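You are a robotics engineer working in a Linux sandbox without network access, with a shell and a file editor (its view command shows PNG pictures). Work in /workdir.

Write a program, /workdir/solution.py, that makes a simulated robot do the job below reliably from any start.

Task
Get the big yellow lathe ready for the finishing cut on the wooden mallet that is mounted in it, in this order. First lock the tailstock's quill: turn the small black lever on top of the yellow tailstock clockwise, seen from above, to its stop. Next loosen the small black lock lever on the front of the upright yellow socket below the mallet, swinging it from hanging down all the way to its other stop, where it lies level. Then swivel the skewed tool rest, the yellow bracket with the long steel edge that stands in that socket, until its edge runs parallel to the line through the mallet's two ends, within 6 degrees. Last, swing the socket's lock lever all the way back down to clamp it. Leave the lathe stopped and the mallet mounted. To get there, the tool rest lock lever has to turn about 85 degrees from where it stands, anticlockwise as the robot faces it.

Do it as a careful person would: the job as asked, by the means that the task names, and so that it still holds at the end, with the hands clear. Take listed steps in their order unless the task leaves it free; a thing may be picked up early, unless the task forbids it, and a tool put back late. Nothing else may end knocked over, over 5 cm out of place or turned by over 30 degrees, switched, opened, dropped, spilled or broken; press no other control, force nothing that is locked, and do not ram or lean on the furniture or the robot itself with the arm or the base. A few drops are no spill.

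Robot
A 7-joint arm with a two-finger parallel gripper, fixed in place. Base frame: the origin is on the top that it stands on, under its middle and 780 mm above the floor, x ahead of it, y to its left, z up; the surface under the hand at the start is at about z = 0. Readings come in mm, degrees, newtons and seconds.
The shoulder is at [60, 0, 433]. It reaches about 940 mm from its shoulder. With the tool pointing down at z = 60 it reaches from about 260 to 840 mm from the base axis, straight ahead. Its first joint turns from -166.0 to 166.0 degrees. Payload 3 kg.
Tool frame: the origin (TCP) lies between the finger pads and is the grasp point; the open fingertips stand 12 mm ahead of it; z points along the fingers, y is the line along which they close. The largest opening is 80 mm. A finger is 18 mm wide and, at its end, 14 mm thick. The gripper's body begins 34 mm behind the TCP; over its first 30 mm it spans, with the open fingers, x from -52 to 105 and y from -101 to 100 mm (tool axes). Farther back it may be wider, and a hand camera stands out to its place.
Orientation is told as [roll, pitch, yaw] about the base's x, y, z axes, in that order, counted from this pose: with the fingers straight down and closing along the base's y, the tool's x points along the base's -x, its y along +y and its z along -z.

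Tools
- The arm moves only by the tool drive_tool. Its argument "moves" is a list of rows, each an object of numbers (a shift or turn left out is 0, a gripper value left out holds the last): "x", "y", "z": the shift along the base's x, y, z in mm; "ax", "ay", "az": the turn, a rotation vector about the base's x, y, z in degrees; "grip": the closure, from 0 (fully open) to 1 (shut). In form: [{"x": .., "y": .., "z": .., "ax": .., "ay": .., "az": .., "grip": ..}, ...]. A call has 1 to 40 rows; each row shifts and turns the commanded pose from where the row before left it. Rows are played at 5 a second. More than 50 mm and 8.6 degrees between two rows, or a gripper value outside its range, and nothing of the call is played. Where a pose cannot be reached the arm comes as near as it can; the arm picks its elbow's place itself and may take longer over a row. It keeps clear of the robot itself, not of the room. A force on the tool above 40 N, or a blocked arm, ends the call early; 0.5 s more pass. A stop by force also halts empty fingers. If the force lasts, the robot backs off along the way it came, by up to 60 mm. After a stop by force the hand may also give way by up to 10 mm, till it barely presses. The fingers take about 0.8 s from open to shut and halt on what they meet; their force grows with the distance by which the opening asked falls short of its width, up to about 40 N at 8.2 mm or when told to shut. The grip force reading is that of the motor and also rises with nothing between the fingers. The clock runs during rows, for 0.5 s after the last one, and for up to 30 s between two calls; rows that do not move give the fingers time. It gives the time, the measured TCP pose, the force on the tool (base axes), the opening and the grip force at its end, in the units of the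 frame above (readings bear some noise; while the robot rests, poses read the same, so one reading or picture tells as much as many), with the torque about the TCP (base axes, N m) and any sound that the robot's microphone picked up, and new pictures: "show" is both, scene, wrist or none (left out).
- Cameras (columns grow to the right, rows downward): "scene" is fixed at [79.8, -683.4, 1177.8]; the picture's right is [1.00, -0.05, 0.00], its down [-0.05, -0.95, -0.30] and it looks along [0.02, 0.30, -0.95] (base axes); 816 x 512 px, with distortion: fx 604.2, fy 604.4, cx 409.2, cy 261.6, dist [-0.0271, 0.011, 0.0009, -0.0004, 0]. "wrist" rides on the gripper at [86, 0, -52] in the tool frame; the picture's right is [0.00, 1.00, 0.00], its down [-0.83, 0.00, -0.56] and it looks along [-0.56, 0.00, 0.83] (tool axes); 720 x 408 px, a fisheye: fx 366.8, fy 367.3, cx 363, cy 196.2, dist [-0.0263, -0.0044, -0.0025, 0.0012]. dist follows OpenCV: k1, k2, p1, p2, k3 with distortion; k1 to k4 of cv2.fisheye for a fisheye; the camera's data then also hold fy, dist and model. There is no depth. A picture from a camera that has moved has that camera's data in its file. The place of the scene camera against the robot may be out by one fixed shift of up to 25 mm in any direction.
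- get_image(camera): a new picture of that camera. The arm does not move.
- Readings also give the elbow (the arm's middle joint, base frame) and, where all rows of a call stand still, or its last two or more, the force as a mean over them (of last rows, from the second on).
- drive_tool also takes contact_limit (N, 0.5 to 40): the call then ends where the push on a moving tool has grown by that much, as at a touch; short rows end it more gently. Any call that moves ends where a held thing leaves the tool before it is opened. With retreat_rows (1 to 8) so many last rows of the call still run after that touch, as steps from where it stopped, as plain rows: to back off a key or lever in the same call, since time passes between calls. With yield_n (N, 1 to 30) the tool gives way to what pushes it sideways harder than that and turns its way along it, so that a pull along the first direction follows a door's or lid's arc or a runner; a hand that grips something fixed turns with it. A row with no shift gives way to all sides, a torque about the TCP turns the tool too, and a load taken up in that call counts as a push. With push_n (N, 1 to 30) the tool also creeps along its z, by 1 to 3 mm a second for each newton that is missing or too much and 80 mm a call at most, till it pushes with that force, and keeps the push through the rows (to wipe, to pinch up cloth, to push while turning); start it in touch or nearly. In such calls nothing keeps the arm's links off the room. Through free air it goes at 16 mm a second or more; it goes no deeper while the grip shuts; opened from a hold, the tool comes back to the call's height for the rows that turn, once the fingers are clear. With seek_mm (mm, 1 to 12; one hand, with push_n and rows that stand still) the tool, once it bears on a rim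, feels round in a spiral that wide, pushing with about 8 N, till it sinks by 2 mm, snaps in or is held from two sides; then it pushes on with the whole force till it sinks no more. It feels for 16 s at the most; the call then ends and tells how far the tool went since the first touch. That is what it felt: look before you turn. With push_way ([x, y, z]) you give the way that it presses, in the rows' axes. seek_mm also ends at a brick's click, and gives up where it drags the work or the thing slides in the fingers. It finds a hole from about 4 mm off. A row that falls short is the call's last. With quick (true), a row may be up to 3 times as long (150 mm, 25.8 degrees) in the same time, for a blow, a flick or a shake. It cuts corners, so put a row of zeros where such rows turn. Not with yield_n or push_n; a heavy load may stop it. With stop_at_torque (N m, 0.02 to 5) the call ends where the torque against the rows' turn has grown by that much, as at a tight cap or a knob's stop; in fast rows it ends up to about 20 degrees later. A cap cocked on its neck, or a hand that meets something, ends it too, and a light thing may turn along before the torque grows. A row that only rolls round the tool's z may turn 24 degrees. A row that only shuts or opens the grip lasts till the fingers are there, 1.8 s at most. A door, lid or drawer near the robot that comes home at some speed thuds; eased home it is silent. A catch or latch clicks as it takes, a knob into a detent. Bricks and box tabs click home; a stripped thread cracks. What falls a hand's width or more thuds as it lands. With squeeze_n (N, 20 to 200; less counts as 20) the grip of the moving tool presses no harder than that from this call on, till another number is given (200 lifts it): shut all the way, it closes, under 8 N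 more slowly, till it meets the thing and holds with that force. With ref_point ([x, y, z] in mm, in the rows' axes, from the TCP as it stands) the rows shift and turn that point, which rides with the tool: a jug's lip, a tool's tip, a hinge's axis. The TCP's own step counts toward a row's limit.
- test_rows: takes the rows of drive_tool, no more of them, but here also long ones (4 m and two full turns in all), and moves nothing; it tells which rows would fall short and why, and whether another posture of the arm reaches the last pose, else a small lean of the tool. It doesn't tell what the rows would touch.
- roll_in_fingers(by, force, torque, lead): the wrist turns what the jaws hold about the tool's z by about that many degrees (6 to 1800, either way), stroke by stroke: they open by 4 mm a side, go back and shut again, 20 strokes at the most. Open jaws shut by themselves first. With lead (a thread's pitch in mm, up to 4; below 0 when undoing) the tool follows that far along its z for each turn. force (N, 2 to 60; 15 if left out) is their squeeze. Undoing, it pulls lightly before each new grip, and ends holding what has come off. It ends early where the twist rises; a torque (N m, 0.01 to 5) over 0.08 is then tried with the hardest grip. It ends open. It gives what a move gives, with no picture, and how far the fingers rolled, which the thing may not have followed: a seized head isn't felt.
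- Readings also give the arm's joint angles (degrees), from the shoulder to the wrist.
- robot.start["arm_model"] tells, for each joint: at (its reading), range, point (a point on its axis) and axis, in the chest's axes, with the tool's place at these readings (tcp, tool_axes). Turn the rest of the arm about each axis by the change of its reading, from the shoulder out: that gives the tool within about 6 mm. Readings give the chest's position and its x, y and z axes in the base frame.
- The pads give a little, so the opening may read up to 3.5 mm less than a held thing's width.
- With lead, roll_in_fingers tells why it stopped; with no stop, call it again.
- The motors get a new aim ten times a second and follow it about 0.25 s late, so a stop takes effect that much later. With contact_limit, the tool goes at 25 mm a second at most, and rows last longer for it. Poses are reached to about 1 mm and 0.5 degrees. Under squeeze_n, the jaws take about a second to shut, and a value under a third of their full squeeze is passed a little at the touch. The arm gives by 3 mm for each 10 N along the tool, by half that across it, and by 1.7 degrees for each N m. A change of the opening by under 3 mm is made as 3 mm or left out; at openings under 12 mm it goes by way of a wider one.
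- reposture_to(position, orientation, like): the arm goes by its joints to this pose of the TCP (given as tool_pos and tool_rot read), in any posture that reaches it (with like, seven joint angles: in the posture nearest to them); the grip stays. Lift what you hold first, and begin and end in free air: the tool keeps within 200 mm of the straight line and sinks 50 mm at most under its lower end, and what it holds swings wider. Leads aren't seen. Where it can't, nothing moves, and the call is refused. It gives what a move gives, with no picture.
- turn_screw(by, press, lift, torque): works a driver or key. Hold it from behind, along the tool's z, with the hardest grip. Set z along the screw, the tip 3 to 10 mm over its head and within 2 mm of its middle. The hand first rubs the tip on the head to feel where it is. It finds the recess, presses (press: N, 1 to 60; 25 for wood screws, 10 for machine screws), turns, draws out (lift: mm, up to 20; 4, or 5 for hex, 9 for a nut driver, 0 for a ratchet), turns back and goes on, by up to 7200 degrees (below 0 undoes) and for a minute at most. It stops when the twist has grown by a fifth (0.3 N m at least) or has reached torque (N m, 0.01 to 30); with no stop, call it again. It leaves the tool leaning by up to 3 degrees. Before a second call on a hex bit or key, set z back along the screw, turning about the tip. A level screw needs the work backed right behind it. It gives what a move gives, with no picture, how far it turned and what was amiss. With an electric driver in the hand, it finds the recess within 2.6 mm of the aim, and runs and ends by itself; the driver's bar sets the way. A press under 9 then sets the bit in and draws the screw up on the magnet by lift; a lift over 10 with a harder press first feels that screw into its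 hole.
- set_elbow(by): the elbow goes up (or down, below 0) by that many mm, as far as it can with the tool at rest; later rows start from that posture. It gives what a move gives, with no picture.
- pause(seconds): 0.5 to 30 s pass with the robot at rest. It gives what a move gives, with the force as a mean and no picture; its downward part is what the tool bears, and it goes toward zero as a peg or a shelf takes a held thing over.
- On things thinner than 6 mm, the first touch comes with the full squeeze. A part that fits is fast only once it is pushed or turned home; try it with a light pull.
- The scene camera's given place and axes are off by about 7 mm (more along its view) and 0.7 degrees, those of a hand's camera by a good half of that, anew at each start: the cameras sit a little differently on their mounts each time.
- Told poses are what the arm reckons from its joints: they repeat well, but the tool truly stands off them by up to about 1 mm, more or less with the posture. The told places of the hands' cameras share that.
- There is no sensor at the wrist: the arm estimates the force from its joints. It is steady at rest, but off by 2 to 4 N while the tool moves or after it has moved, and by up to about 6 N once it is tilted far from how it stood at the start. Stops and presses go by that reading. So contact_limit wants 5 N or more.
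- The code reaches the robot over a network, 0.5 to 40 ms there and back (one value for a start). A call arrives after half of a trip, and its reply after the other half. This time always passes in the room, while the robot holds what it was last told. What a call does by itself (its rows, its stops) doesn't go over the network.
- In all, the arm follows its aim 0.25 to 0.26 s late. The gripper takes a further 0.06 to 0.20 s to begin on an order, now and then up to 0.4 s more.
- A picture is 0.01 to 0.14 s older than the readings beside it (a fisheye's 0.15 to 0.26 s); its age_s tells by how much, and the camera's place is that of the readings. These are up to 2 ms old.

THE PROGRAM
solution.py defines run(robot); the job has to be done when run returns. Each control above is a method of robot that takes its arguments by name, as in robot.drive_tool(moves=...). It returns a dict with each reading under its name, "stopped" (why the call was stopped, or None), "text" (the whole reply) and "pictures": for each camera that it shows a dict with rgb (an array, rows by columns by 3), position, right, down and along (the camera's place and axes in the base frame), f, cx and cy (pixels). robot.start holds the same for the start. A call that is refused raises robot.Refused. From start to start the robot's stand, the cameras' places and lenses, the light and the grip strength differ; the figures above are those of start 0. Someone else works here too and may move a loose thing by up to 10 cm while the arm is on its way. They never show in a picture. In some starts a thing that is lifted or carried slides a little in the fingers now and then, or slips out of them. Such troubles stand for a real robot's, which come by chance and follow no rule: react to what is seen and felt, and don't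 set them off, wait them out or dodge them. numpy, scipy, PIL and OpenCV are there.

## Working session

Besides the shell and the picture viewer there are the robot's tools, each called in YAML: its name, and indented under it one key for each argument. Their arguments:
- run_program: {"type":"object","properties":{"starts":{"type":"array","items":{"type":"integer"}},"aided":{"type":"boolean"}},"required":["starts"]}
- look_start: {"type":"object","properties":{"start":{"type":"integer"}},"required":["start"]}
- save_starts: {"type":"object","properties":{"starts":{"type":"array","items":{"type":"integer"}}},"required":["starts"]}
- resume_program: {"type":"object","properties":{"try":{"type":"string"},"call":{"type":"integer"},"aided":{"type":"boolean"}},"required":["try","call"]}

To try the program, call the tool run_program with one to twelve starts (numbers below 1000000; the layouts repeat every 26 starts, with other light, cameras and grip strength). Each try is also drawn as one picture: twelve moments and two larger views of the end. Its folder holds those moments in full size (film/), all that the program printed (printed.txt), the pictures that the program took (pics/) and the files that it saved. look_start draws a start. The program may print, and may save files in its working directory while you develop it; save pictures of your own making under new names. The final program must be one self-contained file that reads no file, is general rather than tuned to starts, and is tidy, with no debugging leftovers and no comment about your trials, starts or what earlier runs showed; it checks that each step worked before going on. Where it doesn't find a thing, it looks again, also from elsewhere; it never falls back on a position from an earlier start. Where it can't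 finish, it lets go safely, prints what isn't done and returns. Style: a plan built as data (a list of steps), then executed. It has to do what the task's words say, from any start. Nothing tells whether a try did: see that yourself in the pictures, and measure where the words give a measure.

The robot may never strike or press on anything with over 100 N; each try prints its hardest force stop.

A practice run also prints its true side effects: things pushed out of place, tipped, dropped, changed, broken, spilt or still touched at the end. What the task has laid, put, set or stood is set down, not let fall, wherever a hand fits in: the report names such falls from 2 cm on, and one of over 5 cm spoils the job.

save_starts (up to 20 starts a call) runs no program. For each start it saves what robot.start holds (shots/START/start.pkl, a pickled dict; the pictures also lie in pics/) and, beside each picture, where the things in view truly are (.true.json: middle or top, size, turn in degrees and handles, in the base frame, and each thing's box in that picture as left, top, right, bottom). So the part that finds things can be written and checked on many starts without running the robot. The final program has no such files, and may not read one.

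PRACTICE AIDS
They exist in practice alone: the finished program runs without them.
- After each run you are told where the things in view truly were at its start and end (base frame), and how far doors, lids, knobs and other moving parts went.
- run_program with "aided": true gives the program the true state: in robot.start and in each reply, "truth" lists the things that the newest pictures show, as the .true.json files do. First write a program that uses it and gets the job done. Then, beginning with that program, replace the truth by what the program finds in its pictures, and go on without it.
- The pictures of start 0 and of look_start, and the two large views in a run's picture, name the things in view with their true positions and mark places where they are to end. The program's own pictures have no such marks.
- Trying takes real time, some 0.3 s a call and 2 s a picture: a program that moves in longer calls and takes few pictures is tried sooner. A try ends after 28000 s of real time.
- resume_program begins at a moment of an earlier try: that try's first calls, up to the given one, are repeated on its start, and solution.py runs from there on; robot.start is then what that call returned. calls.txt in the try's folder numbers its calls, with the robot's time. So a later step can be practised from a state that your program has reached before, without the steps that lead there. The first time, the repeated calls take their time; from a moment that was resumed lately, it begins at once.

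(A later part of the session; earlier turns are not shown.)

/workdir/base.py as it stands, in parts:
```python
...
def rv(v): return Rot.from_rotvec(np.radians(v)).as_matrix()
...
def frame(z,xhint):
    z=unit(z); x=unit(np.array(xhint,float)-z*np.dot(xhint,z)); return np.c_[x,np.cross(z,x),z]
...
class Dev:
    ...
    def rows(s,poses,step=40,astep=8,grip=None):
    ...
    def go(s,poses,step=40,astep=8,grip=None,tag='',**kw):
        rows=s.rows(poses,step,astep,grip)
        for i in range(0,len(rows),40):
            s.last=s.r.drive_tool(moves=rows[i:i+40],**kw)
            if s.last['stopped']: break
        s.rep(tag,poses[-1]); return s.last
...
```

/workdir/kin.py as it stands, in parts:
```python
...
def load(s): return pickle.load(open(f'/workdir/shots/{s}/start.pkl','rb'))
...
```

View /workdir/v/a.png

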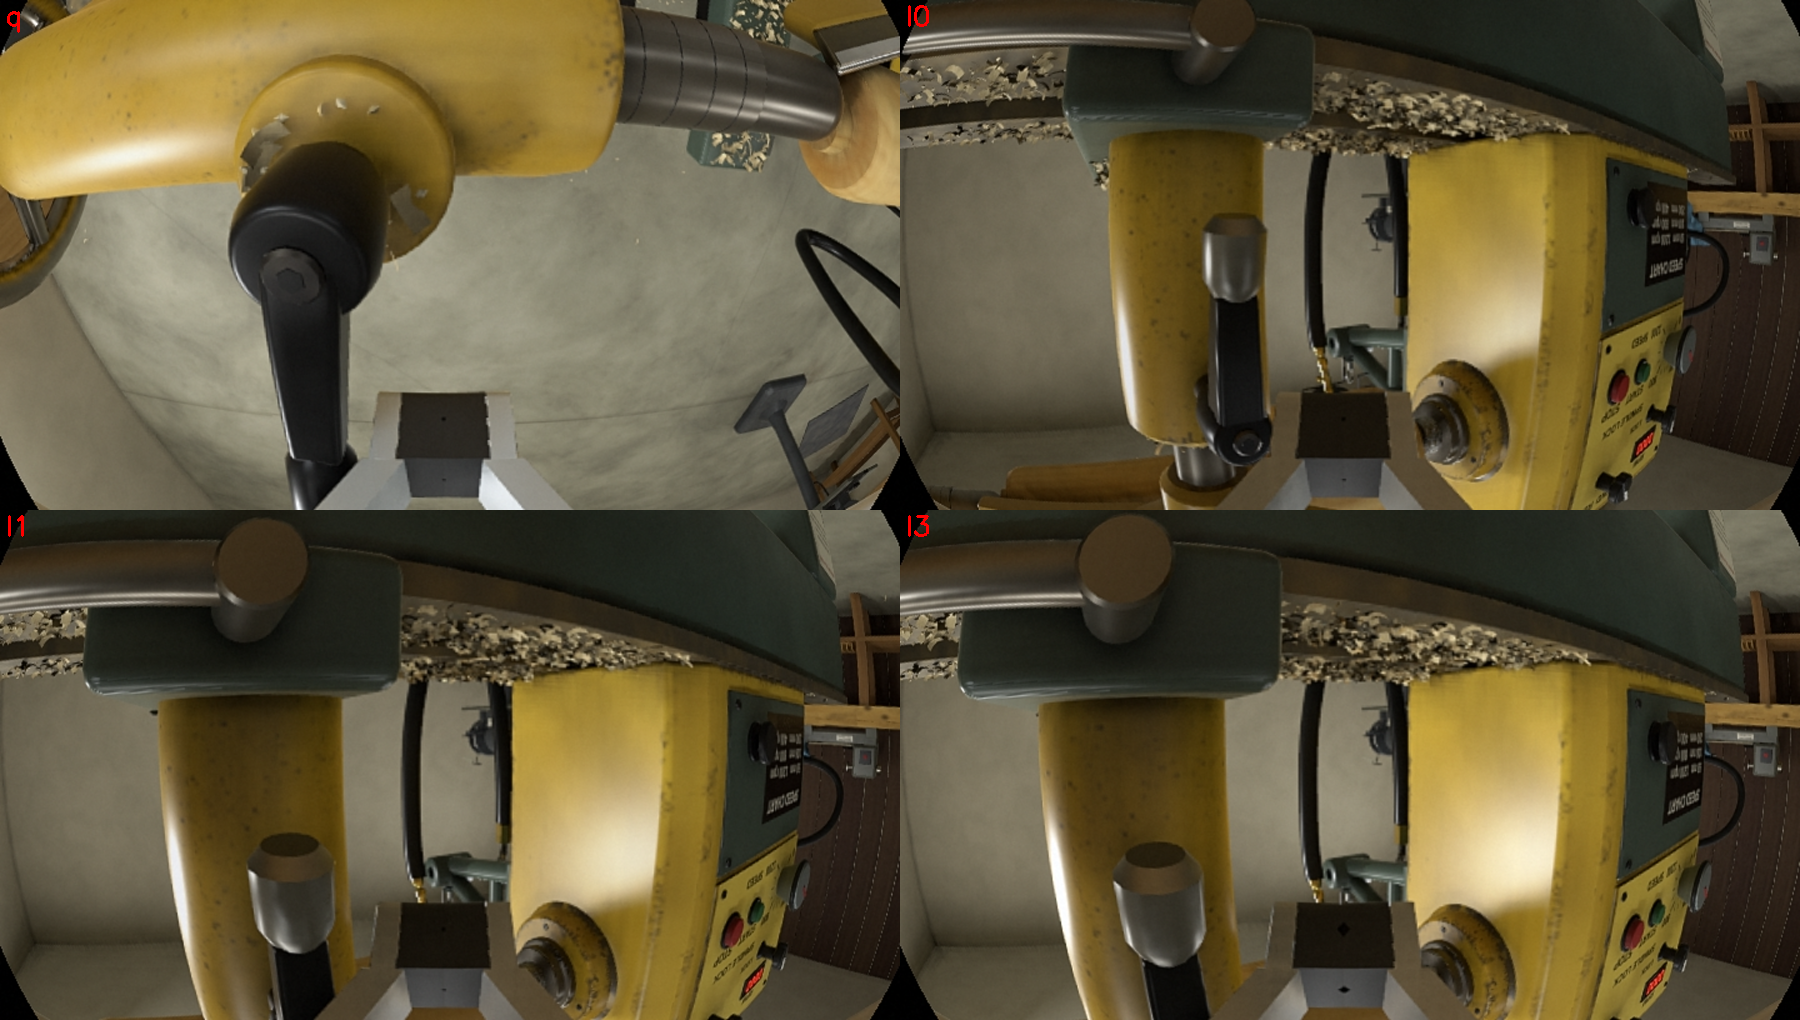

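View /workdir/runs/004_start1/film.png

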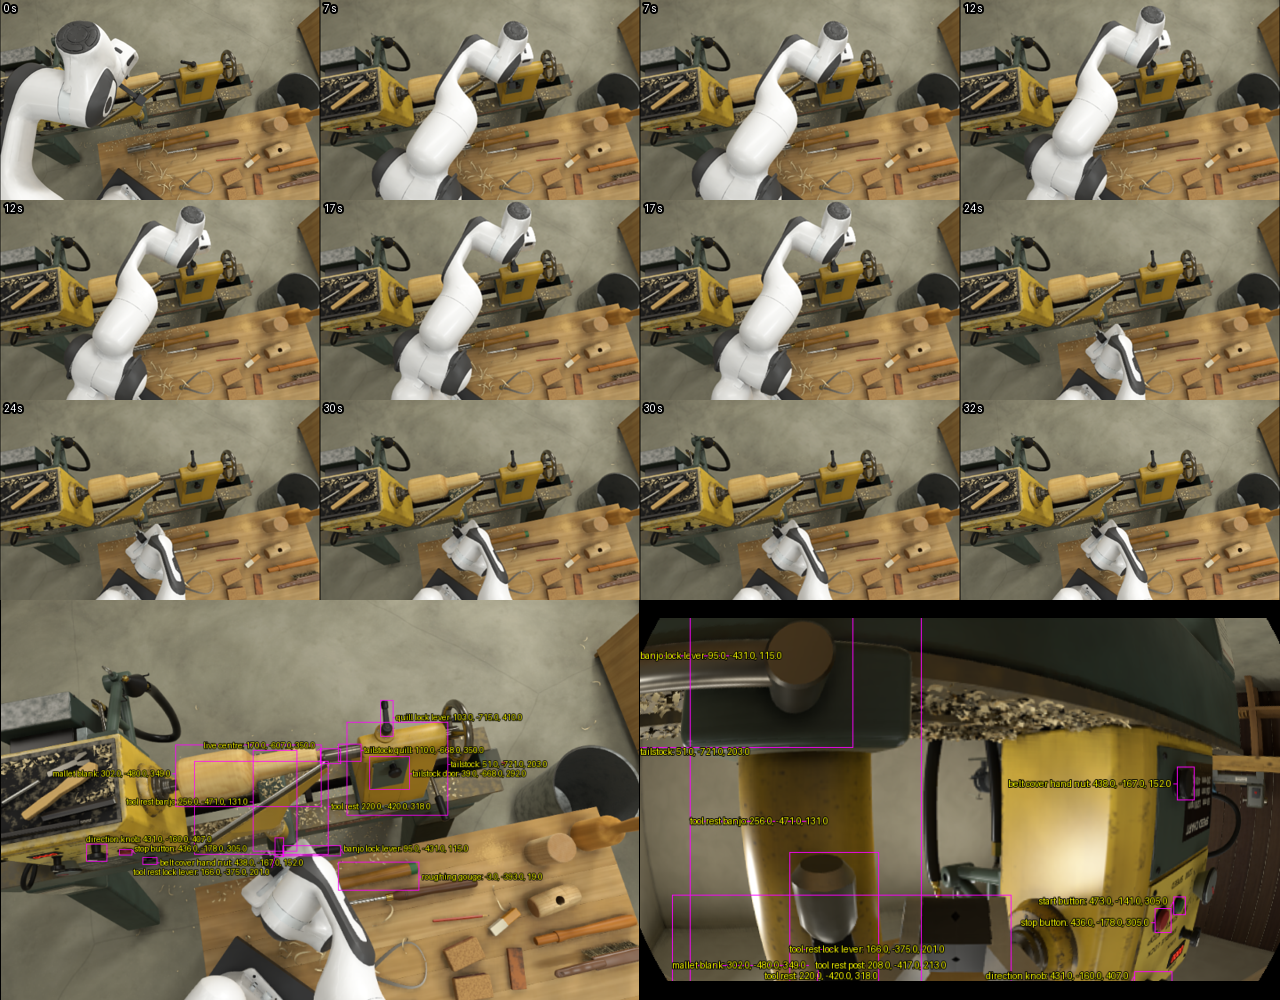

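```bash
cd /workdir; cat > geo.py <<'E'
import numpy as np
from base import *
from aik import *
def ori(tilt,yaw,roll=0):
    R=frame((0,-np.sin(np.radians(tilt)),-np.cos(np.radians(tilt))),(0,1,-.001))
    return rv([0,0,yaw])@R@rv([0,0,roll])
def boxpts(lo,hi,d):
    ax=[np.linspace(l,h,max(2,int(np.ceil((h-l)/d))+1)) for l,h in zip(lo,hi)]
    G=np.stack(np.meshgrid(*ax,indexing='ij'),-1); m=np.zeros(G.shape[:3],bool)
    m[[0,-1]]=1;m[:,[0,-1]]=1;m[:,:,[0,-1]]=1
    return G[m]
def finger(w,sg):
    P=boxpts((-9,0,-34),(9,1,12),2.0); P=np.vstack([P*[1,0,1]+[0,f,0] for f in np.linspace(0,1,8)]); 
    P=P[(np.abs(P[:,0])==9)|(P[:,2]==12)|(P[:,1]==0)|(P[:,1]==1)]; P=np.unique(P,axis=0)
    t=np.interp(P[:,2],[-34,-25,12],[26,26,14]); P[:,1]=sg*(w/2+P[:,1]*t); P[:,0]*=np.interp(P[:,2],[-34,12],[10.5/9,1]); return P
BODY=np.vstack([boxpts((-32,-102,-100),(32,102,-34),7),boxpts((67,-19,-72),(105,19,-34),8),boxpts((-45,-45,-260),(45,45,-100),20)])
BODY52=boxpts((-52,-102,-64),(-32,102,-34),7)
def sbox(P,lo,hi):
    c=(np.array(lo)+hi)/2;h=(np.array(hi)-lo)/2;d=np.abs(P-c)-h
    return np.linalg.norm(np.maximum(d,0),axis=-1)+np.minimum(d.max(-1),0)
def scyl(P,a,b,r):
    a=np.array(a,float);b=np.array(b,float);l=np.linalg.norm(b-a);e=(b-a)/l;t=(P-a)@e
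    d=np.stack([np.linalg.norm(P-a-t[...,None]*e,axis=-1)-r,np.abs(t-l/2)-l/2],-1)
    return np.linalg.norm(np.maximum(d,0),axis=-1)+np.minimum(d.max(-1),0)
def slever(P,th):
    Q=(P-[0,0,215])@rv([0,th,0])
    return np.minimum(scyl(Q,(0,60,0),(0,67,-44),6.8),scyl(Q,(0,66.5,-42),(0,69.5,-59),7.7))
def shub(P): return np.minimum(scyl(P,(0,42,215),(0,68,215),9.7),scyl(P,(0,25,215),(0,42,215),7))
def slathe(P,rest=24):
    Q=P@rv([0,0,rest])
    # rest: wedge
    zlo=285+np.clip(np.abs(Q[...,0]+4)-25,0,150)/150*35
    dr=np.maximum(sbox(Q,(-178,-32,285),(170,22,352)),np.maximum(zlo-Q[...,2],(Q[...,1]-(-22+(352-Q[...,2])*.62))*.85))
    D={'socket':scyl(P,(0,0,140),(0,0,242),29),'boss':scyl(P,(0,0,240),(0,0,305),22),'rest':dr,
       'banjo':sbox(P,(-40,-200,100),(30,45,142)),'blever':np.minimum(scyl(P,(-5,40,115),(-5,80,115),8),scyl(P,(0,70,115),(-150,74,115),10)),
       'bed':sbox(P,(-650,-200,-50),(600,-5,100)),'tail':sbox(P,(-420,-190,100),(-215,-20,382)),'door':scyl(P,(-300,-60,321),(-300,-30,321),18),
       'tlever':scyl(P,(-420,-20,150),(-420,90,150),15),'wheel':scyl(P,(-440,-108,350),(-510,-108,350),80),
       'head':sbox(P,(240,-210,100),(560,32,492)),'mallet':scyl(P,(-140,-110,350),(240,-110,350),56),'table':sbox(P,(-700,100,-50),(300,900,40)),'hub':shub(P)}
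    return D
def clear(P,rest=24):
    D=slathe(P,rest); k=min(D,key=lambda k:D[k].min()); return D[k].min(),k
def lp(a,r,v): return np.array([-r*np.sin(np.radians(a)),v,215-r*np.cos(np.radians(a))])
def push(R,w,peg,r,v,a0,a1,th,err=(0,0,0),rest=24):
    """peg: tool-frame point led round the arc. returns final lever angle, worst moment arm, clearance, tip margin"""
    F=np.vstack([finger(w,1),finger(w,-1)]); sg=np.sign(a1-a0); arm=[];cl=[];tip=[];cl52=[]
    for i,a in enumerate(np.arange(a0,a1,4*sg)):
        p=lp(a,r,v)-R@peg+err; Fw=F@R.T+p; d=slever(Fw,th)
        if i==0: c0=min(slever(Fw-s*R[:,2],th).min() for s in (0,10,20,30))
        touched=False
        while d.min()<0 and -1<th<91: th+=sg*1; d=slever(Fw,th); touched=True
        if touched:
            j=d.argmin(); arm.append(abs(slever(Fw[j],th+sg*.5)-slever(Fw[j],th-sg*.5))/np.radians(1)); tip.append(12-F[j,2])
        B=BODY@R.T+p; cl.append(min(clear(np.vstack([B,Fw]),rest),(slever(B,th).min(),'lever')))
        B=BODY52@R.T+p; cl52.append(min(clear(B,rest),(slever(B,th).min(),'lever')))
        if not -1<th<91: break
    return dict(th=th,a=a,c0=round(c0,1),arm=round(min(arm or [0])),tip=(round(min(tip or [0])),round(max(tip or [0]))),cl=(round(min(cl)[0],1),min(cl)[1]),cl52=(round(min(cl52)[0],1),min(cl52)[1]))
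E
python3 - <<'E'
from geo import *
import time
for tilt,yaw,roll in [(60,30,0),(70,30,0),(80,30,0),(70,40,0),(80,45,0),(70,30,15),(70,30,-15),(70,20,0)]:
  R=ori(tilt,yaw,roll)
  for v in (62,66):
    print(tilt,yaw,roll,v,'open',push(R,80,np.array([0,47,0.]),48,v,-32,100,0))
    print('          closed',push(R,0,np.array([0,0,0.]),48,v,-48,100,0))
print(ori(70,30))
E
```

```text
60 30 0 62 open {'th': np.int64(91), 'a': np.int64(56), 'c0': np.float64(5.0), 'arm': 16, 'tip': (24, 38), 'cl': (np.float64(-4.3), 'hub'), 'cl52': (np.float64(-4.3), 'hub')}
          closed {'th': np.int64(91), 'a': np.int64(52), 'c0': np.float64(-1.9), 'arm': 4, 'tip': (40, 46), 'cl': (np.float64(-6.5), 'lever'), 'cl52': (np.float64(-4.6), 'hub')}
60 30 0 66 open {'th': np.int64(91), 'a': np.int64(60), 'c0': np.float64(6.8), 'arm': 24, 'tip': (18, 32), 'cl': (np.float64(-3.7), 'hub'), 'cl52': (np.float64(-3.7), 'hub')}
          closed {'th': np.int64(91), 'a': np.int64(60), 'c0': np.float64(0.6), 'arm': 5, 'tip': (32, 46), 'cl': (np.float64(-6.9), 'lever'), 'cl52': (np.float64(-3.5), 'hub')}
70 30 0 62 open {'th': np.int64(91), 'a': np.int64(64), 'c0': np.float64(4.8), 'arm': 25, 'tip': (24, 34), 'cl': (np.float64(-5.8), 'blever'), 'cl52': (np.float64(-1.1), 'hub')}
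          closed {'th': np.int64(91), 'a': np.int64(64), 'c0': np.float64(-1.9), 'arm': 10, 'tip': (32, 46), 'cl': (np.float64(-6.6), 'lever'), 'cl52': (np.float64(-1.4), 'hub')}
70 30 0 66 open {'th': np.int64(91), 'a': np.int64(64), 'c0': np.float64(6.7), 'arm': 27, 'tip': (20, 28), 'cl': (np.float64(-1.8), 'blever'), 'cl52': (np.float64(1.0), 'hub')}
          closed {'th': np.int64(91), 'a': np.int64(64), 'c0': np.float64(1.0), 'arm': 3, 'tip': (28, 42), 'cl': (np.float64(-3.0), 'lever'), 'cl52': (np.float64(0.0), 'hub')}
80 30 0 62 open {'th': np.int64(91), 'a': np.int64(68), 'c0': np.float64(4.5), 'arm': 19, 'tip': (26, 30), 'cl': (np.float64(-9.7), 'blever'), 'cl52': (np.float64(4.3), 'hub')}
          closed {'th': np.int64(91), 'a': np.int64(68), 'c0': np.float64(-2.5), 'arm': 2, 'tip': (28, 42), 'cl': (np.float64(-4.7), 'lever'), 'cl52': (np.float64(1.2), 'hub')}
80 30 0 66 open {'th': np.int64(91), 'a': np.int64(68), 'c0': np.float64(6.5), 'arm': 25, 'tip': (22, 26), 'cl': (np.float64(-9.7), 'blever'), 'cl52': (np.float64(8.1), 'hub')}
          closed {'th': np.int64(91), 'a': np.int64(68), 'c0': np.float64(0.4), 'arm': 9, 'tip': (24, 38), 'cl': (np.float64(-0.4), 'lever'), 'cl52': (np.float64(5.2), 'hub')}
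70 40 0 62 open {'th': np.int64(91), 'a': np.int64(60), 'c0': np.float64(1.6), 'arm': 22, 'tip': (30, 38), 'cl': (np.float64(-9.4), 'blever'), 'cl52': (np.float64(-2.6), 'hub')}
          closed {'th': np.int64(91), 'a': np.int64(60), 'c0': np.float64(-6.5), 'arm': 1, 'tip': (34, 46), 'cl': (np.float64(-6.2), 'lever'), 'cl52': (np.float64(-3.7), 'hub')}
70 40 0 66 open {'th': np.int64(91), 'a': np.int64(64), 'c0': np.float64(4.1), 'arm': 21, 'tip': (24, 32), 'cl': (np.float64(-9.7), 'blever'), 'cl52': (np.float64(-1.2), 'hub')}
          closed {'th': np.int64(91), 'a': np.int64(64), 'c0': np.float64(-3.7), 'arm': 6, 'tip': (30, 46), 'cl': (np.float64(-7.6), 'lever'), 'cl52': (np.float64(-3.4), 'hub')}
80 45 0 62 open {'th': np.int64(91), 'a': np.int64(68), 'c0': np.float64(-0.6), 'arm': 15, 'tip': (28, 38), 'cl': (np.float64(-9.3), 'blever'), 'cl52': (np.float64(-1.1), 'hub')}
          closed {'th': np.int64(91), 'a': np.int64(68), 'c0': np.float64(-6.3), 'arm': 6, 'tip': (28, 46), 'cl': (np.float64(-6.1), 'lever'), 'cl52': (np.float64(-3.5), 'hub')}
80 45 0 66 open {'th': np.int64(91), 'a': np.int64(68), 'c0': np.float64(2.2), 'arm': 24, 'tip': (26, 32), 'cl': (np.float64(-9.8), 'blever'), 'cl52': (np.float64(2.9), 'hub')}
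          closed {'th': np.int64(91), 'a': np.int64(68), 'c0': np.float64(-6.7), 'arm': 7, 'tip': (26, 46), 'cl': (np.float64(-7.0), 'lever'), 'cl52': (np.float64(-1.5), 'hub')}
70 30 15 62 open {'th': np.int64(91), 'a': np.int64(64), 'c0': np.float64(4.7), 'arm': 25, 'tip': (28, 34), 'cl': (np.float64(1.3), 'hub'), 'cl52': (np.float64(0.3), 'hub')}
          closed {'th': np.int64(91), 'a': np.int64(64), 'c0': np.float64(-3.4), 'arm': 11, 'tip': (32, 46), 'cl': (np.float64(-5.4), 'lever'), 'cl52': (np.float64(-2.7), 'hub')}
70 30 15 66 open {'th': np.int64(91), 'a': np.int64(68), 'c0': np.float64(6.6), 'arm': 27, 'tip': (24, 30), 'cl': (np.float64(-0.3), 'blever'), 'cl52': (np.float64(1.6), 'hub')}
          closed {'th': np.int64(91), 'a': np.int64(68), 'c0': np.float64(-0.5), 'arm': 4, 'tip': (26, 40), 'cl': (np.float64(-1.4), 'lever'), 'cl52': (np.float64(0.6), 'hub')}
70 30 -15 62 open {'th': np.int64(91), 'a': np.int64(60), 'c0': np.float64(2.7), 'arm': 25, 'tip': (26, 32), 'cl': (np.float64(-9.2), 'blever'), 'cl52': (np.float64(-0.4), 'hub')}
          closed {'th': np.int64(91), 'a': np.int64(56), 'c0': np.float64(-3.4), 'arm': 1, 'tip': (36, 46), 'cl': (np.float64(-7.0), 'lever'), 'cl52': (np.float64(-0.1), 'hub')}
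70 30 -15 66 open {'th': np.int64(91), 'a': np.int64(64), 'c0': np.float64(4.6), 'arm': 6, 'tip': (22, 26), 'cl': (np.float64(-8.6), 'blever'), 'cl52': (np.float64(2.0), 'hub')}
          closed {'th': np.int64(91), 'a': np.int64(56), 'c0': np.float64(-0.6), 'arm': 11, 'tip': (32, 42), 'cl': (np.float64(-3.7), 'lever'), 'cl52': (np.float64(1.6), 'hub')}
70 20 0 62 open {'th': np.int64(91), 'a': np.int64(64), 'c0': np.float64(7.4), 'arm': 24, 'tip': (22, 30), 'cl': (np.float64(4.2), 'hub'), 'cl52': (np.float64(2.5), 'hub')}
          closed {'th': np.int64(91), 'a': np.int64(64), 'c0': np.float64(2.5), 'arm': 3, 'tip': (30, 38), 'cl': (np.float64(-0.1), 'lever'), 'cl52': (np.float64(2.1), 'hub')}
70 20 0 66 open {'th': np.int64(91), 'a': np.int64(68), 'c0': np.float64(8.7), 'arm': 30, 'tip': (18, 26), 'cl': (np.float64(7.2), 'hub'), 'cl52': (np.float64(6.2), 'hub')}
          closed {'th': np.int64(91), 'a': np.int64(64), 'c0': np.float64(4.9), 'arm': 18, 'tip': (26, 34), 'cl': (np.float64(4.7), 'lever'), 'cl52': (np.float64(5.5), 'hub')}
[[-0.2  0.9  0.5]
 [ 0.3  0.5 -0.8]
 [-0.9  0.  -0.3]]
```

```bash
cd /workdir; cat > ex3.py <<'E'
def ori(tilt,yaw,roll=0):
    R=frame((0,-np.sin(np.radians(tilt)),-np.cos(np.radians(tilt))),(0,1,-.001))
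    return rv([0,0,yaw])@R@rv([0,0,roll])
def lp(a,r=48,v=72): return np.array([-r*np.sin(np.radians(a)),v,215-r*np.cos(np.radians(a))])
def run(robot):
    D=Dev(robot)
    D.go([((-150,80,600),ori(0,0)),((-150,100,450),ori(0,0))],tag='front')
    res={}
    for tilt in (45,55,65,75,85):
        row=[]
        for yaw in (-45,0,10,20,30,40,50):
            R=ori(tilt,yaw); off=R@[0,47,0]
            P=[(lp(-30)-off-40*R[:,2]+[-60,0,60],R),(lp(-30)-off-40*R[:,2],R)]+[(lp(a)-off,R) for a in (-30,0,30,60,80)]
            r=robot.test_rows(moves=D.rows(P,step=1000,astep=1000))
            res[tilt,yaw]=r['text']
            if (tilt,yaw) in((55,0),(65,30)): print(tilt,yaw,{k:v for k,v in r.items() if k not in('truth','pictures')})
    pickle.dump(res,open('res.pkl','wb'))
E
cat base.py ex3.py > solution.py
```

```text
(no output)
```

run_program:
  starts: [23]
  aided: true

```text
start 23: the program ran to its end; ended at 3 s after 36 calls; force stops 0; side effects: none; picture: runs/005_start23/film.png
truly, at the start (base frame, mm): quill lock lever middle [519.0, -320.0, 410.0], turned to 80.0 degrees (shut 0.0, open 90.0); tool rest lock lever middle [334.0, -48.0, 201.0], turned to 0.0 degrees (shut 0.0, open 90.0); tool rest middle [403.0, -41.0, 318.0], turned to 19.7 degrees (shut -25.0, open 25.0); tailstock quill middle [500.0, -294.0, 350.0], slid to -0.2 (shut -40.0, open 40.0); tailstock door middle [450.0, -345.0, 292.0], turned to -0.0 degrees (shut 0.0, open 100.0); live centre middle [500.0, -209.0, 350.0], turned to -0.0 degrees (shut 0.0, open 360.0); tailstock hand wheel middle [503.0, -500.0, 348.0], turned to -14.1 degrees (shut -3600.0, open 3600.0); tailstock middle [495.0, -374.0, 203.0], slid to 0.0 (shut -160.0, open 200.0)
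truly, at the end (base frame, mm): quill lock lever middle [519.0, -320.0, 410.0], turned to 80.0 degrees (shut 0.0, open 90.0); tool rest lock lever middle [334.0, -48.0, 201.0], turned to 0.0 degrees (shut 0.0, open 90.0); tool rest middle [403.0, -41.0, 318.0], turned to 19.7 degrees (shut -25.0, open 25.0); live centre middle [500.0, -209.0, 350.0], turned to -0.0 degrees (shut 0.0, open 360.0); tailstock quill middle [500.0, -294.0, 350.0], slid to -0.2 (shut -40.0, open 40.0); tailstock door middle [450.0, -345.0, 292.0], turned to -0.0 degrees (shut 0.0, open 100.0); tool rest post middle [392.0, -48.0, 213.0], slid to 0.0 (shut -24.0, open 25.0); mallet blank middle [504.0, -26.0, 349.0], turned 88.0 degrees; banjo lock lever middle [322.0, -138.0, 115.0], turned to -0.0 degrees (shut 0.0, open 50.0); tailstock middle [495.0, -374.0, 203.0], slid to 0.0 (shut -160.0, open 200.0); tailstock hand wheel middle [503.0, -500.0, 348.0], turned to -14.1 degrees (shut -3600.0, open 3600.0); tool rest banjo middle [465.0, -52.0, 131.0], slid to 0.8 (shut -30.0, open 70.0); tailstock lock lever middle [398.0, -487.0, 155.0], turned to -0.0 degrees (shut 0.0, open 55.0); roughing gouge middle [226.0, -180.0, 20.0], turned 91.0 degrees
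truly, parts that move: quill lock lever turns from 0 (shut) to 90 (open) degrees: 80 at the start, 80 to 80 on the way, 80 at the end; tool rest lock lever turns from 0 (shut) to 90 (open) degrees: 0 at the start, 0 to 0 on the way, 0 at the end; tool rest turns from -25 (shut) to 25 (open) degrees: 19.7 at the start, 19.7 to 19.7 on the way, 19.7 at the end; tailstock quill slides from -40 (shut) to 40 (open) mm: -0.2 at the start, -0.2 to -0.2 on the way, -0.2 at the end; tailstock door turns from 0 (shut) to 100 (open) degrees: -0 at the start, -0 to -0 on the way, -0 at the end; live centre turns from 0 (shut) to 360 (open) degrees: -0 at the start, -0 to -0 on the way, -0 at the end; tailstock hand wheel turns from -3600 (shut) to 3600 (open) degrees: -14.1 at the start, -14.1 to -14.1 on the way, -14.1 at the end; tailstock slides from -160 (shut) to 200 (open) mm: 0 at the start, 0 to 0 on the way, 0 at the end
front t 2.4 p [-149.9   99.6  449.4] err [ 0.1 -0.4 -0.6] [0.1 0.  0. ] F [-0.3 -0.2  0.9] M [0.13, -0.23, 0.12] w 80.1 0.1 q [-19, -49, -18, 156, -14, 72, -27] None [80.0, 0.0, 19.7] []
55 0 {'stopped': None, 'text': 'would fall short: row 1, 2, 3, 4, 5, 6, 7 (row 1: joint 4 at its end (1 is at the shoulder); short by 125.0 mm and 33.0 degrees; no clear posture reaches the last pose from here; it does with the tool turned by [0.0, 15.0, 0.0] degrees about the base axes)', 'would fall short': 'row 1, 2, 3, 4, 5, 6, 7 (row 1: joint 4 at its end (1 is at the shoulder); short by 125.0 mm and 33.0 degrees; no clear posture reaches the last pose from here; it does with the tool turned by [0.0, 15.0, 0.0] degrees about the base axes)'}
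65 30 {'stopped': None, 'text': 'would fall short: row 1, 2, 3, 4, 5 (row 1: joint 4 at its end (1 is at the shoulder); short by 82.0 mm and 28.0 degrees; another posture of the arm reaches the last pose)', 'would fall short': 'row 1, 2, 3, 4, 5 (row 1: joint 4 at its end (1 is at the shoulder); short by 82.0 mm and 28.0 degrees; another posture of the arm reaches the last pose)'}
```

```bash
cd /workdir; python3 - <<'E'
import pickle
r=pickle.load(open('runs/005_start23/res.pkl','rb'))
for k,v in r.items(): print(k,v.replace('(1 is at the shoulder)','').replace('would fall short: ','').replace(' degrees about the base axes','').replace('the last pose','LP')[:190])
E
```

```text
(45, -45) row 1, 2, 3, 4, 5, 6, 7 (row 1: joint 2, 4 at its end ; short by 135.0 mm and 39.0 degrees; no clear posture reaches LP from here; it does with the tool turned by [11.0, 11.0, 0.0])
(45, 0) row 1, 2, 3, 4, 5, 6, 7 (row 1: joint 4 at its end ; short by 105.0 mm and 24.0 degrees; another posture of the arm reaches LP)
(45, 10) row 1, 2, 3, 4, 5, 6, 7 (row 1: the arm would meet the robot's body; short by 105.0 mm and 24.0 degrees; another posture of the arm reaches LP)
(45, 20) row 1, 2, 3, 4, 5, 6, 7 (row 1: joint 2, 4 at its end ; short by 78.0 mm and 19.0 degrees; another posture of the arm reaches LP)
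(45, 30) row 1, 2, 3, 4, 5 (row 1: joint 4 at its end ; short by 50.0 mm and 14.0 degrees; another posture of the arm reaches LP)
(45, 40) every row is in reach
(45, 50) every row is in reach
(55, -45) row 1, 2, 3, 4, 5, 6, 7 (row 1: joint 2, 4 at its end ; short by 149.0 mm and 47.0 degrees; no clear posture reaches LP from here; it does with the tool turned by [-12.0, 12.0, -25.0])
(55, 0) row 1, 2, 3, 4, 5, 6, 7 (row 1: joint 4 at its end ; short by 125.0 mm and 33.0 degrees; no clear posture reaches LP from here; it does with the tool turned by [0.0, 15.0, 0.0])
(55, 10) row 1, 2, 3, 4, 5, 6, 7 (row 1: joint 2, 4 at its end ; short by 106.0 mm and 29.0 degrees; another posture of the arm reaches LP)
(55, 20) row 1, 2, 3, 4, 5, 6, 7 (row 1: joint 4 at its end ; short by 94.0 mm and 27.0 degrees; another posture of the arm reaches LP)
(55, 30) row 1, 2, 3, 4, 5 (row 1: joint 4 at its end ; short by 68.0 mm and 21.0 degrees; another posture of the arm reaches LP)
(55, 40) every row is in reach
(55, 50) every row is in reach
(65, -45) row 1, 2, 3, 4, 5, 6, 7 (row 1: joint 2, 4 at its end ; short by 161.0 mm and 55.0 degrees; no clear posture reaches LP from here; it does with the tool turned by [-4.0, 4.0, -14.0])
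(65, 0) row 1, 2, 3, 4, 5, 6, 7 (row 1: joint 4 at its end ; short by 136.0 mm and 42.0 degrees; another posture of the arm reaches LP)
(65, 10) row 1, 2, 3, 4, 5, 6, 7 (row 1: joint 4 at its end ; short by 129.0 mm and 41.0 degrees; another posture of the arm reaches LP)
(65, 20) row 1, 2, 3, 4, 5, 6, 7 (row 1: joint 2, 4 at its end ; short by 105.0 mm and 34.0 degrees; another posture of the arm reaches LP)
(65, 30) row 1, 2, 3, 4, 5 (row 1: joint 4 at its end ; short by 82.0 mm and 28.0 degrees; another posture of the arm reaches LP)
(65, 40) every row is in reach
(65, 50) every row is in reach
(75, -45) row 1, 2, 3, 4, 5, 6, 7 (row 1: joint 2, 4 at its end ; short by 171.0 mm and 62.0 degrees; no clear posture reaches LP from here; it does with the tool turned by [6.0, 9.0, -10.0])
(75, 0) row 1, 2, 3, 4, 5, 6, 7 (row 1: joint 4 at its end ; short by 147.0 mm and 51.0 degrees; another posture of the arm reaches LP)
(75, 10) row 1, 2, 3, 4, 5, 6, 7 (row 1: joint 4 at its end ; short by 140.0 mm and 49.0 degrees; another posture of the arm reaches LP)
(75, 20) row 1, 2, 3, 4, 5, 6, 7 (row 1: joint 2, 4 at its end ; short by 118.0 mm and 42.0 degrees; another posture of the arm reaches LP)
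(75, 30) row 1, 2, 3, 4, 5 (row 1: joint 4 at its end ; short by 97.0 mm and 36.0 degrees; another posture of the arm reaches LP)
(75, 40) every row is in reach
(75, 50) every row is in reach
(85, -45) row 1, 2, 3, 4, 5, 6, 7 (row 1: joint 2, 4 at its end ; short by 182.0 mm and 72.0 degrees; no clear posture reaches LP from here; it does with the tool turned by [-2.0, 2.0, -30.0])
(85, 0) row 1, 2, 3, 4, 5, 6, 7 (row 1: joint 2, 4 at its end ; short by 150.0 mm and 57.0 degrees; another posture of the arm reaches LP)
(85, 10) row 1, 2, 3, 4, 5, 6, 7 (row 1: joint 2, 4 at its end ; short by 141.0 mm and 54.0 degrees; another posture of the arm reaches LP)
(85, 20) row 1, 2, 3, 4, 5, 6, 7 (row 1: joint 2, 4 at its end ; short by 129.0 mm and 51.0 degrees; another posture of the arm reaches LP)
(85, 30) row 1, 2, 3, 4 (row 1: joint 4 at its end ; short by 110.0 mm and 45.0 degrees; another posture of the arm reaches LP)
(85, 40) every row is in reach
(85, 50) every row is in reach
```

```bash
cd /workdir; cat > opt.py <<'E'
from geo import *
import itertools,sys
def contact(Fw,sg):
    """lever angle at which it touches the points (sg=+1: pushed up)"""
    rho=np.hypot(Fw[:,0],Fw[:,2]-215); ph=np.degrees(np.arctan2(-Fw[:,0],215-Fw[:,2]))
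    vc=np.interp(rho,[0,44,59],[60,67,69.5]); r=np.interp(rho,[0,41,43,56,59,59.1],[6.8,6.8,7.7,7.7,5,0])
    h2=r*r-(Fw[:,1]-vc)**2; m=h2>0
    if not m.any(): return None,None
    th=ph[m]+sg*np.degrees(np.arcsin(np.minimum(1,np.sqrt(h2[m])/rho[m]))); j=np.argmax(sg*th)
    return th[j],np.flatnonzero(m)[j]
def fsolid(w,sg,d=1.5):
    z=np.arange(-34,12.1,46/31)
    out=[]
    for zz in z:
        t=np.interp(zz,[-34,-25,12],[26,26,14]); x=np.interp(zz,[-34,12],[10.5,9])
        P=boxpts((-x,w/2,zz),(x,w/2+t,zz+1e-3),d)
        if zz<11.9: P=P[(np.abs(np.abs(P[:,0])-x)<1e-6)|(np.abs(P[:,1]-w/2)<1e-6)|(np.abs(P[:,1]-w/2-t)<1e-6)]
        out.append(P[P[:,2]==zz])
    return np.vstack(out)*[1,sg,1]
def place(R,F,peg,th,r,v,sg):
    """TCP such that the peg point lies on circle r, plane v and the lever is at th"""
    Fr=(F-peg)@R.T; a=th-sg*22
    for _ in range(4):
        t,j=contact(Fr+lp(a,r,v),sg)
        if t is None: return None
        a+=th-t
    return lp(a,r,v)-R@peg,a
def evalu(R,w,fs,r,v,th,sg,e=4):
    F=FS[w,fs] if w else np.vstack([FS[0,1],FS[0,-1]]); peg=np.array([0,fs*(w/2+7) if w else 0,0.])
    pl=place(R,F,peg,th,r,v,sg)
    if pl is None: return None
    p,a=pl; Fw=F@R.T+p
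    # moment arm under errors in v and radius
    rad=np.array([-np.sin(np.radians(th)),0,-np.cos(np.radians(th))]); arms=[]
    for dv,dr in((0,0),(e,e),(e,-e),(-e,e),(-e,-e)):
        Q=Fw+[0,dv,0]+dr*rad; g=[]
        for k in np.eye(3):
            t1,_=contact(Q+1.5*k,sg); t0,_=contact(Q-1.5*k,sg)
            g.append(99 if t1 is None or t0 is None else np.radians(t1-t0)/3)
        arms.append(1/np.linalg.norm(g))
    _,j=contact(Fw,sg)
    B=np.vstack([BODY,FS[w,-fs][::5]] if w else [BODY])@R.T+p
    cl=min(clear(np.vstack([B,Fw[::5]])),(slever(B,th).min(),'lever'))
    B=BODY52@R.T+p; c52=min(clear(B),(slever(B,th).min(),'lever'))
    return dict(p=p,a=a,arm0=arms[0],arm=min(arms),tip=12-F[j,2],cl=cl,c52=c52)
FS={(w,s):fsolid(w,s) for w in(0,30,40,50,60,80) for s in(1,-1)}
def show(tilt,yaw,roll,w,fs,r,v,sg,ths=(0,30,60,90)):
    R=ori(tilt,yaw,roll); E=[evalu(R,w,fs,r,v,th,sg) for th in ths]
    if any(e is None for e in E): return None
    return E
if __name__=='__main__':
  res=[]
  for tilt,yaw,roll,w,r,v in itertools.product((50,60,70,80),(40,50),(-30,-15,0,15,30,45),(0,50,80),(40,46,52),(70,74,78)):
    E=show(tilt,yaw,roll,w,1,r,v,1)
    if E is None: continue
    res.append((min(min(e['arm'] for e in E)/2.5,min(e['cl'][0] for e in E)),(tilt,yaw,roll,w,r,v),E))
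  res.sort(key=lambda x:-x[0])
  for s,k,E in res[:25]: print(round(s,1),k,[(int(e['arm0']),int(e['arm']),int(e['tip']),int(e['cl'][0]),e['cl'][1],int(e['c52'][0])) for e in E])
E
time python3 opt.py
```

```text
9.3 (60, 40, 15, 80, 46, 78) [(35, 24, 10, 10, 'hub', 5), (28, 23, 14, 13, 'blever', 16), (29, 23, 17, 16, 'lever', 25), (37, 30, 19, 17, 'lever', 21)]
8.5 (60, 40, 15, 80, 52, 78) [(36, 29, 14, 8, 'blever', 1), (30, 27, 17, 8, 'blever', 13), (32, 29, 19, 17, 'lever', 23), (44, 36, 16, 21, 'lever', 24)]
8.5 (60, 40, 0, 50, 52, 78) [(41, 41, 10, 8, 'socket', 2), (30, 26, 16, 12, 'blever', 15), (31, 28, 17, 16, 'blever', 25), (41, 33, 17, 19, 'lever', 23)]
8.2 (70, 40, 15, 80, 40, 78) [(25, 20, 10, 12, 'banjo', 15), (25, 21, 11, 12, 'blever', 25), (28, 24, 13, 11, 'blever', 28), (37, 29, 13, 16, 'hub', 21)]
7.9 (60, 40, 0, 50, 46, 78) [(43, 38, 5, 7, 'hub', 5), (26, 22, 13, 15, 'blever', 17), (23, 23, 16, 17, 'lever', 27), (35, 23, 16, 17, 'lever', 22)]
7.8 (60, 40, 15, 80, 40, 78) [(26, 20, 11, 10, 'hub', 8), (23, 19, 13, 19, 'blever', 18), (25, 22, 14, 17, 'lever', 27), (32, 25, 16, 14, 'lever', 20)]
7.7 (70, 40, 15, 80, 46, 74) [(27, 22, 17, 8, 'banjo', 8), (27, 24, 19, 8, 'blever', 19), (33, 27, 20, 7, 'blever', 21), (46, 38, 20, 12, 'blever', 20)]
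7.4 (60, 40, 0, 50, 40, 78) [(40, 34, 5, 8, 'socket', 8), (22, 18, 11, 17, 'blever', 19), (23, 20, 13, 17, 'lever', 30), (24, 23, 16, 14, 'lever', 23)]
7.4 (60, 40, 0, 80, 40, 78) [(40, 34, 5, 8, 'blever', 8), (22, 18, 11, 8, 'blever', 19), (23, 20, 13, 11, 'blever', 30), (24, 23, 16, 14, 'lever', 23)]
7.3 (70, 40, 15, 80, 40, 74) [(23, 18, 16, 8, 'blever', 11), (23, 20, 17, 8, 'blever', 20), (28, 24, 19, 7, 'blever', 24), (39, 31, 19, 13, 'lever', 17)]
7.2 (70, 40, 0, 50, 40, 78) [(38, 33, 7, 7, 'blever', 15), (23, 20, 10, 7, 'blever', 27), (26, 22, 10, 8, 'blever', 31), (30, 26, 13, 12, 'blever', 23)]
7.1 (70, 40, 15, 80, 46, 78) [(34, 25, 10, 7, 'blever', 12), (29, 25, 13, 7, 'blever', 25), (33, 28, 14, 11, 'blever', 26), (43, 34, 14, 17, 'blever', 24)]
7.1 (80, 40, 0, 0, 46, 78) [(24, 21, 22, 11, 'hub', 11), (18, 17, 23, 10, 'lever', 22), (30, 23, 29, 9, 'lever', 18), (50, 50, 16, 18, 'hub', 24)]
7.1 (80, 40, 0, 0, 52, 78) [(27, 23, 23, 10, 'hub', 9), (20, 17, 26, 9, 'lever', 19), (40, 32, 20, 15, 'lever', 21), (54, 50, 11, 20, 'blever', 29)]
6.4 (60, 40, 15, 80, 52, 74) [(36, 25, 17, 6, 'hub', 0), (30, 25, 22, 9, 'blever', 8), (32, 29, 25, 11, 'lever', 18), (44, 38, 22, 16, 'lever', 20)]
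6.2 (60, 50, 15, 80, 40, 78) [(21, 15, 14, 7, 'banjo', 6), (18, 15, 16, 6, 'blever', 17), (20, 17, 17, 10, 'blever', 25), (29, 20, 20, 11, 'lever', 17)]
6.0 (70, 40, 15, 50, 40, 74) [(23, 18, 16, 6, 'banjo', 10), (23, 20, 17, 8, 'banjo', 20), (28, 24, 19, 12, 'lever', 24), (39, 31, 19, 12, 'lever', 17)]
6.0 (60, 40, 0, 80, 46, 78) [(43, 38, 5, 6, 'blever', 5), (26, 22, 13, 5, 'blever', 18), (23, 23, 16, 9, 'blever', 27), (35, 23, 16, 16, 'blever', 22)]
5.9 (60, 40, 15, 50, 40, 74) [(23, 16, 17, 5, 'hub', 4), (21, 17, 19, 9, 'banjo', 12), (24, 21, 20, 10, 'lever', 22), (34, 26, 23, 9, 'lever', 15)]
5.9 (60, 40, 45, 0, 40, 78) [(21, 16, 17, 8, 'hub', 4), (25, 18, 22, 7, 'blever', 10), (37, 30, 22, 12, 'hub', 19), (16, 14, 4, 13, 'hub', 16)]
5.9 (60, 40, 15, 80, 40, 74) [(23, 16, 17, 5, 'hub', 5), (21, 17, 19, 14, 'hub', 12), (24, 21, 20, 11, 'lever', 22), (34, 26, 23, 9, 'lever', 15)]
5.5 (70, 40, 0, 50, 46, 78) [(43, 38, 8, 6, 'blever', 12), (27, 24, 11, 5, 'blever', 26), (26, 26, 14, 7, 'blever', 29), (40, 30, 13, 12, 'blever', 24)]
5.5 (60, 40, 15, 80, 46, 74) [(27, 21, 19, 5, 'hub', 1), (25, 21, 20, 14, 'blever', 10), (28, 23, 23, 10, 'lever', 19), (39, 32, 25, 12, 'lever', 17)]
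5.4 (80, 40, -15, 0, 40, 78) [(17, 13, 20, 6, 'hub', 15), (22, 15, 26, 7, 'blever', 22), (20, 15, 20, 6, 'blever', 26), (43, 24, 23, 5, 'blever', 19)]
5.4 (60, 40, 15, 50, 40, 78) [(26, 20, 11, 5, 'banjo', 8), (23, 19, 13, 12, 'banjo', 18), (25, 22, 14, 17, 'lever', 27), (32, 25, 16, 14, 'lever', 19)]
real	1m37.922s
user	1m37.828s
sys	0m0.232s
```

```bash
cd /workdir; cat > opt2.py <<'E'
from opt import *
import geo,opt
opt.clear=lambda P: geo.clear(P,1)
res=[]
for tilt,yaw,roll,(w,fs),r,v in itertools.product((50,60,70),(40,55),(-15,0,15,30),((0,1),(80,1),(80,-1),(50,-1)),(44,50),(64,68,72,76)):
    E=show(tilt,yaw,roll,w,fs,r,v,-1)
    if E is None: continue
    res.append((min(min(e['arm'] for e in E)/2.5,min(e['cl'][0] for e in E)),(tilt,yaw,roll,w,fs,r,v),E))
res.sort(key=lambda x:-x[0])
for s,k,E in res[:22]: print(round(s,1),k,[(int(e['arm0']),int(e['arm']),int(e['tip']),int(e['cl'][0]),e['cl'][1],int(e['c52'][0])) for e in E])
E
time python3 opt2.py; python3 - <<'E'
from opt import *
for k in [(60,40,15,80,1,46,77),(63,40,12,70,1,46,77)]:
  FS[70,1]=fsolid(70,1);FS[70,-1]=fsolid(70,-1)
  for e in show(*k,1,ths=(0,10,20,30,45,60,75,90)): print(k,e['p'],round(e['a']),int(e['arm0']),int(e['arm']),int(e['tip']),np.round(e['cl'][0]),e['cl'][1],np.round(e['c52'][0]))
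E
```

```text
15.1 (60, 40, 15, 80, -1, 50, 72) [(44, 39, 0, 22, 'hub', 17), (40, 38, 0, 28, 'hub', 38), (43, 37, 0, 26, 'hub', 34), (43, 37, 0, 25, 'hub', 17)]
15.1 (60, 40, 15, 50, -1, 50, 72) [(44, 39, 0, 18, 'blever', 17), (40, 38, 0, 23, 'hub', 38), (43, 37, 0, 21, 'hub', 35), (43, 37, 0, 25, 'hub', 17)]
14.1 (60, 40, 0, 80, -1, 50, 72) [(41, 35, 0, 23, 'banjo', 19), (46, 37, 0, 28, 'hub', 38), (40, 40, 0, 25, 'hub', 24), (42, 35, 0, 26, 'hub', 24)]
14.1 (60, 40, 0, 50, -1, 50, 72) [(41, 35, 0, 23, 'banjo', 19), (46, 37, 0, 28, 'hub', 38), (40, 40, 0, 25, 'hub', 21), (42, 35, 0, 21, 'rest', 15)]
13.9 (70, 40, 15, 80, -1, 50, 72) [(48, 37, 0, 14, 'blever', 27), (42, 37, 0, 27, 'hub', 46), (42, 34, 0, 27, 'hub', 41), (39, 39, 0, 25, 'hub', 24)]
13.7 (60, 55, -15, 80, -1, 50, 72) [(39, 34, 0, 23, 'banjo', 21), (43, 43, 0, 28, 'hub', 31), (43, 40, 0, 24, 'hub', 17), (42, 34, 0, 19, 'rest', 21)]
13.7 (60, 55, -15, 80, -1, 50, 76) [(39, 34, 0, 25, 'banjo', 21), (43, 37, 0, 29, 'hub', 35), (45, 40, 0, 25, 'hub', 21), (42, 36, 0, 23, 'rest', 24)]
13.7 (50, 55, 15, 80, -1, 50, 68) [(36, 36, 0, 13, 'hub', 10), (45, 35, 0, 29, 'hub', 33), (46, 41, 0, 25, 'hub', 17), (41, 34, 0, 17, 'rest', 7)]
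13.6 (50, 55, -15, 80, -1, 50, 72) [(42, 37, 0, 18, 'hub', 13), (38, 33, 0, 30, 'hub', 23), (46, 42, 0, 20, 'rest', 10), (42, 36, 0, 14, 'rest', 17)]
13.6 (60, 55, -15, 80, -1, 50, 68) [(43, 34, 0, 21, 'banjo', 21), (42, 38, 0, 28, 'hub', 27), (45, 38, 0, 22, 'rest', 14), (38, 33, 0, 15, 'rest', 18)]
13.5 (50, 55, 15, 50, -1, 50, 68) [(36, 36, 0, 13, 'hub', 10), (45, 35, 0, 29, 'hub', 33), (46, 41, 0, 25, 'hub', 18), (41, 34, 0, 16, 'rest', 5)]
13.5 (60, 55, 30, 80, -1, 50, 68) [(48, 38, 0, 13, 'blever', 17), (41, 41, 0, 27, 'hub', 41), (45, 38, 0, 26, 'hub', 32), (40, 33, 0, 25, 'hub', 16)]
13.4 (60, 40, 30, 80, -1, 50, 68) [(54, 41, 0, 16, 'hub', 15), (45, 34, 0, 29, 'hub', 39), (42, 33, 0, 28, 'hub', 38), (37, 36, 0, 24, 'hub', 24)]
13.4 (60, 40, 15, 80, 1, 50, 72) [(43, 39, 0, 13, 'blever', 17), (40, 38, 0, 19, 'blever', 34), (43, 37, 0, 26, 'hub', 28), (43, 37, 0, 25, 'hub', 18)]
13.3 (50, 55, 0, 80, -1, 50, 72) [(43, 35, 0, 19, 'hub', 13), (36, 36, 0, 29, 'hub', 30), (48, 41, 0, 24, 'hub', 14), (44, 38, 0, 13, 'rest', 10)]
13.2 (60, 55, 0, 80, -1, 50, 76) [(35, 34, 0, 26, 'banjo', 22), (43, 37, 0, 28, 'hub', 39), (47, 41, 0, 25, 'hub', 21), (44, 33, 0, 18, 'rest', 16)]
13.2 (60, 55, 0, 50, -1, 50, 76) [(35, 34, 0, 26, 'banjo', 22), (43, 37, 0, 28, 'hub', 39), (47, 41, 0, 25, 'hub', 17), (44, 33, 0, 14, 'rest', 7)]
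13.2 (50, 40, 15, 80, 1, 50, 72) [(41, 41, 2, 13, 'hub', 9), (44, 33, 0, 25, 'hub', 30), (45, 42, 0, 27, 'hub', 27), (45, 33, 0, 26, 'rest', 13)]
13.2 (50, 40, 15, 50, -1, 50, 72) [(44, 41, 0, 13, 'hub', 9), (44, 33, 0, 24, 'hub', 30), (45, 42, 0, 19, 'hub', 28), (45, 33, 0, 26, 'hub', 13)]
13.2 (50, 40, 15, 80, -1, 50, 72) [(44, 41, 0, 13, 'hub', 8), (44, 33, 0, 29, 'hub', 30), (45, 42, 0, 27, 'hub', 28), (45, 33, 0, 26, 'hub', 13)]
13.2 (70, 55, -15, 50, -1, 50, 76) [(35, 33, 0, 21, 'blever', 29), (45, 43, 0, 20, 'blever', 32), (41, 37, 0, 21, 'blever', 16), (42, 34, 0, 15, 'rest', 19)]
13.2 (70, 55, -15, 80, -1, 50, 76) [(35, 33, 0, 25, 'banjo', 29), (45, 43, 0, 27, 'hub', 39), (41, 37, 0, 25, 'hub', 28), (42, 34, 0, 27, 'hub', 28)]
(60, 40, 15, 80, 1, 46, 77) [-27.1  52.5 160. ] -15 32 23 11 9.0 hub 4.0
(60, 40, 15, 80, 1, 46, 77) [-33.6  52.5 158.7] -6 28 22 14 13.0 hub 7.0
(60, 40, 15, 80, 1, 46, 77) [-40.3  52.5 158.5] 2 27 22 16 13.0 blever 11.0
(60, 40, 15, 80, 1, 46, 77) [-47.1  52.5 159.3] 11 27 22 16 14.0 blever 15.0
(60, 40, 15, 80, 1, 46, 77) [-56.8  52.5 162.2] 23 25 24 17 17.0 blever 22.0
(60, 40, 15, 80, 1, 46, 77) [-66.2  52.5 167.6] 37 29 23 19 15.0 lever 24.0
(60, 40, 15, 80, 1, 46, 77) [-75.1  52.5 176.4] 52 32 24 19 15.0 lever 21.0
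(60, 40, 15, 80, 1, 46, 77) [-81.7  52.5 188.2] 69 38 31 20 16.0 lever 20.0
(63, 40, 12, 70, 1, 46, 77) [-22.6  53.6 162.7] -14 35 23 11 5.0 banjo 7.0
(63, 40, 12, 70, 1, 46, 77) [-29.4  53.6 161.5] -6 28 23 14 12.0 banjo 10.0
(63, 40, 12, 70, 1, 46, 77) [-36.1  53.6 161.3] 3 27 22 14 16.0 blever 14.0
(63, 40, 12, 70, 1, 46, 77) [-43.   53.6 162.1] 11 27 23 16 16.0 blever 18.0
(63, 40, 12, 70, 1, 46, 77) [-52.7  53.6 165.2] 24 25 25 16 16.0 blever 25.0
(63, 40, 12, 70, 1, 46, 77) [-61.9  53.6 170.6] 37 29 23 17 16.0 lever 25.0
(63, 40, 12, 70, 1, 46, 77) [-70.7  53.6 179.4] 53 34 23 19 15.0 lever 22.0
(63, 40, 12, 70, 1, 46, 77) [-77.1  53.6 191.1] 70 39 32 19 17.0 lever 21.0
real	0m57.517s
user	0m57.347s
sys	0m0.300s
```

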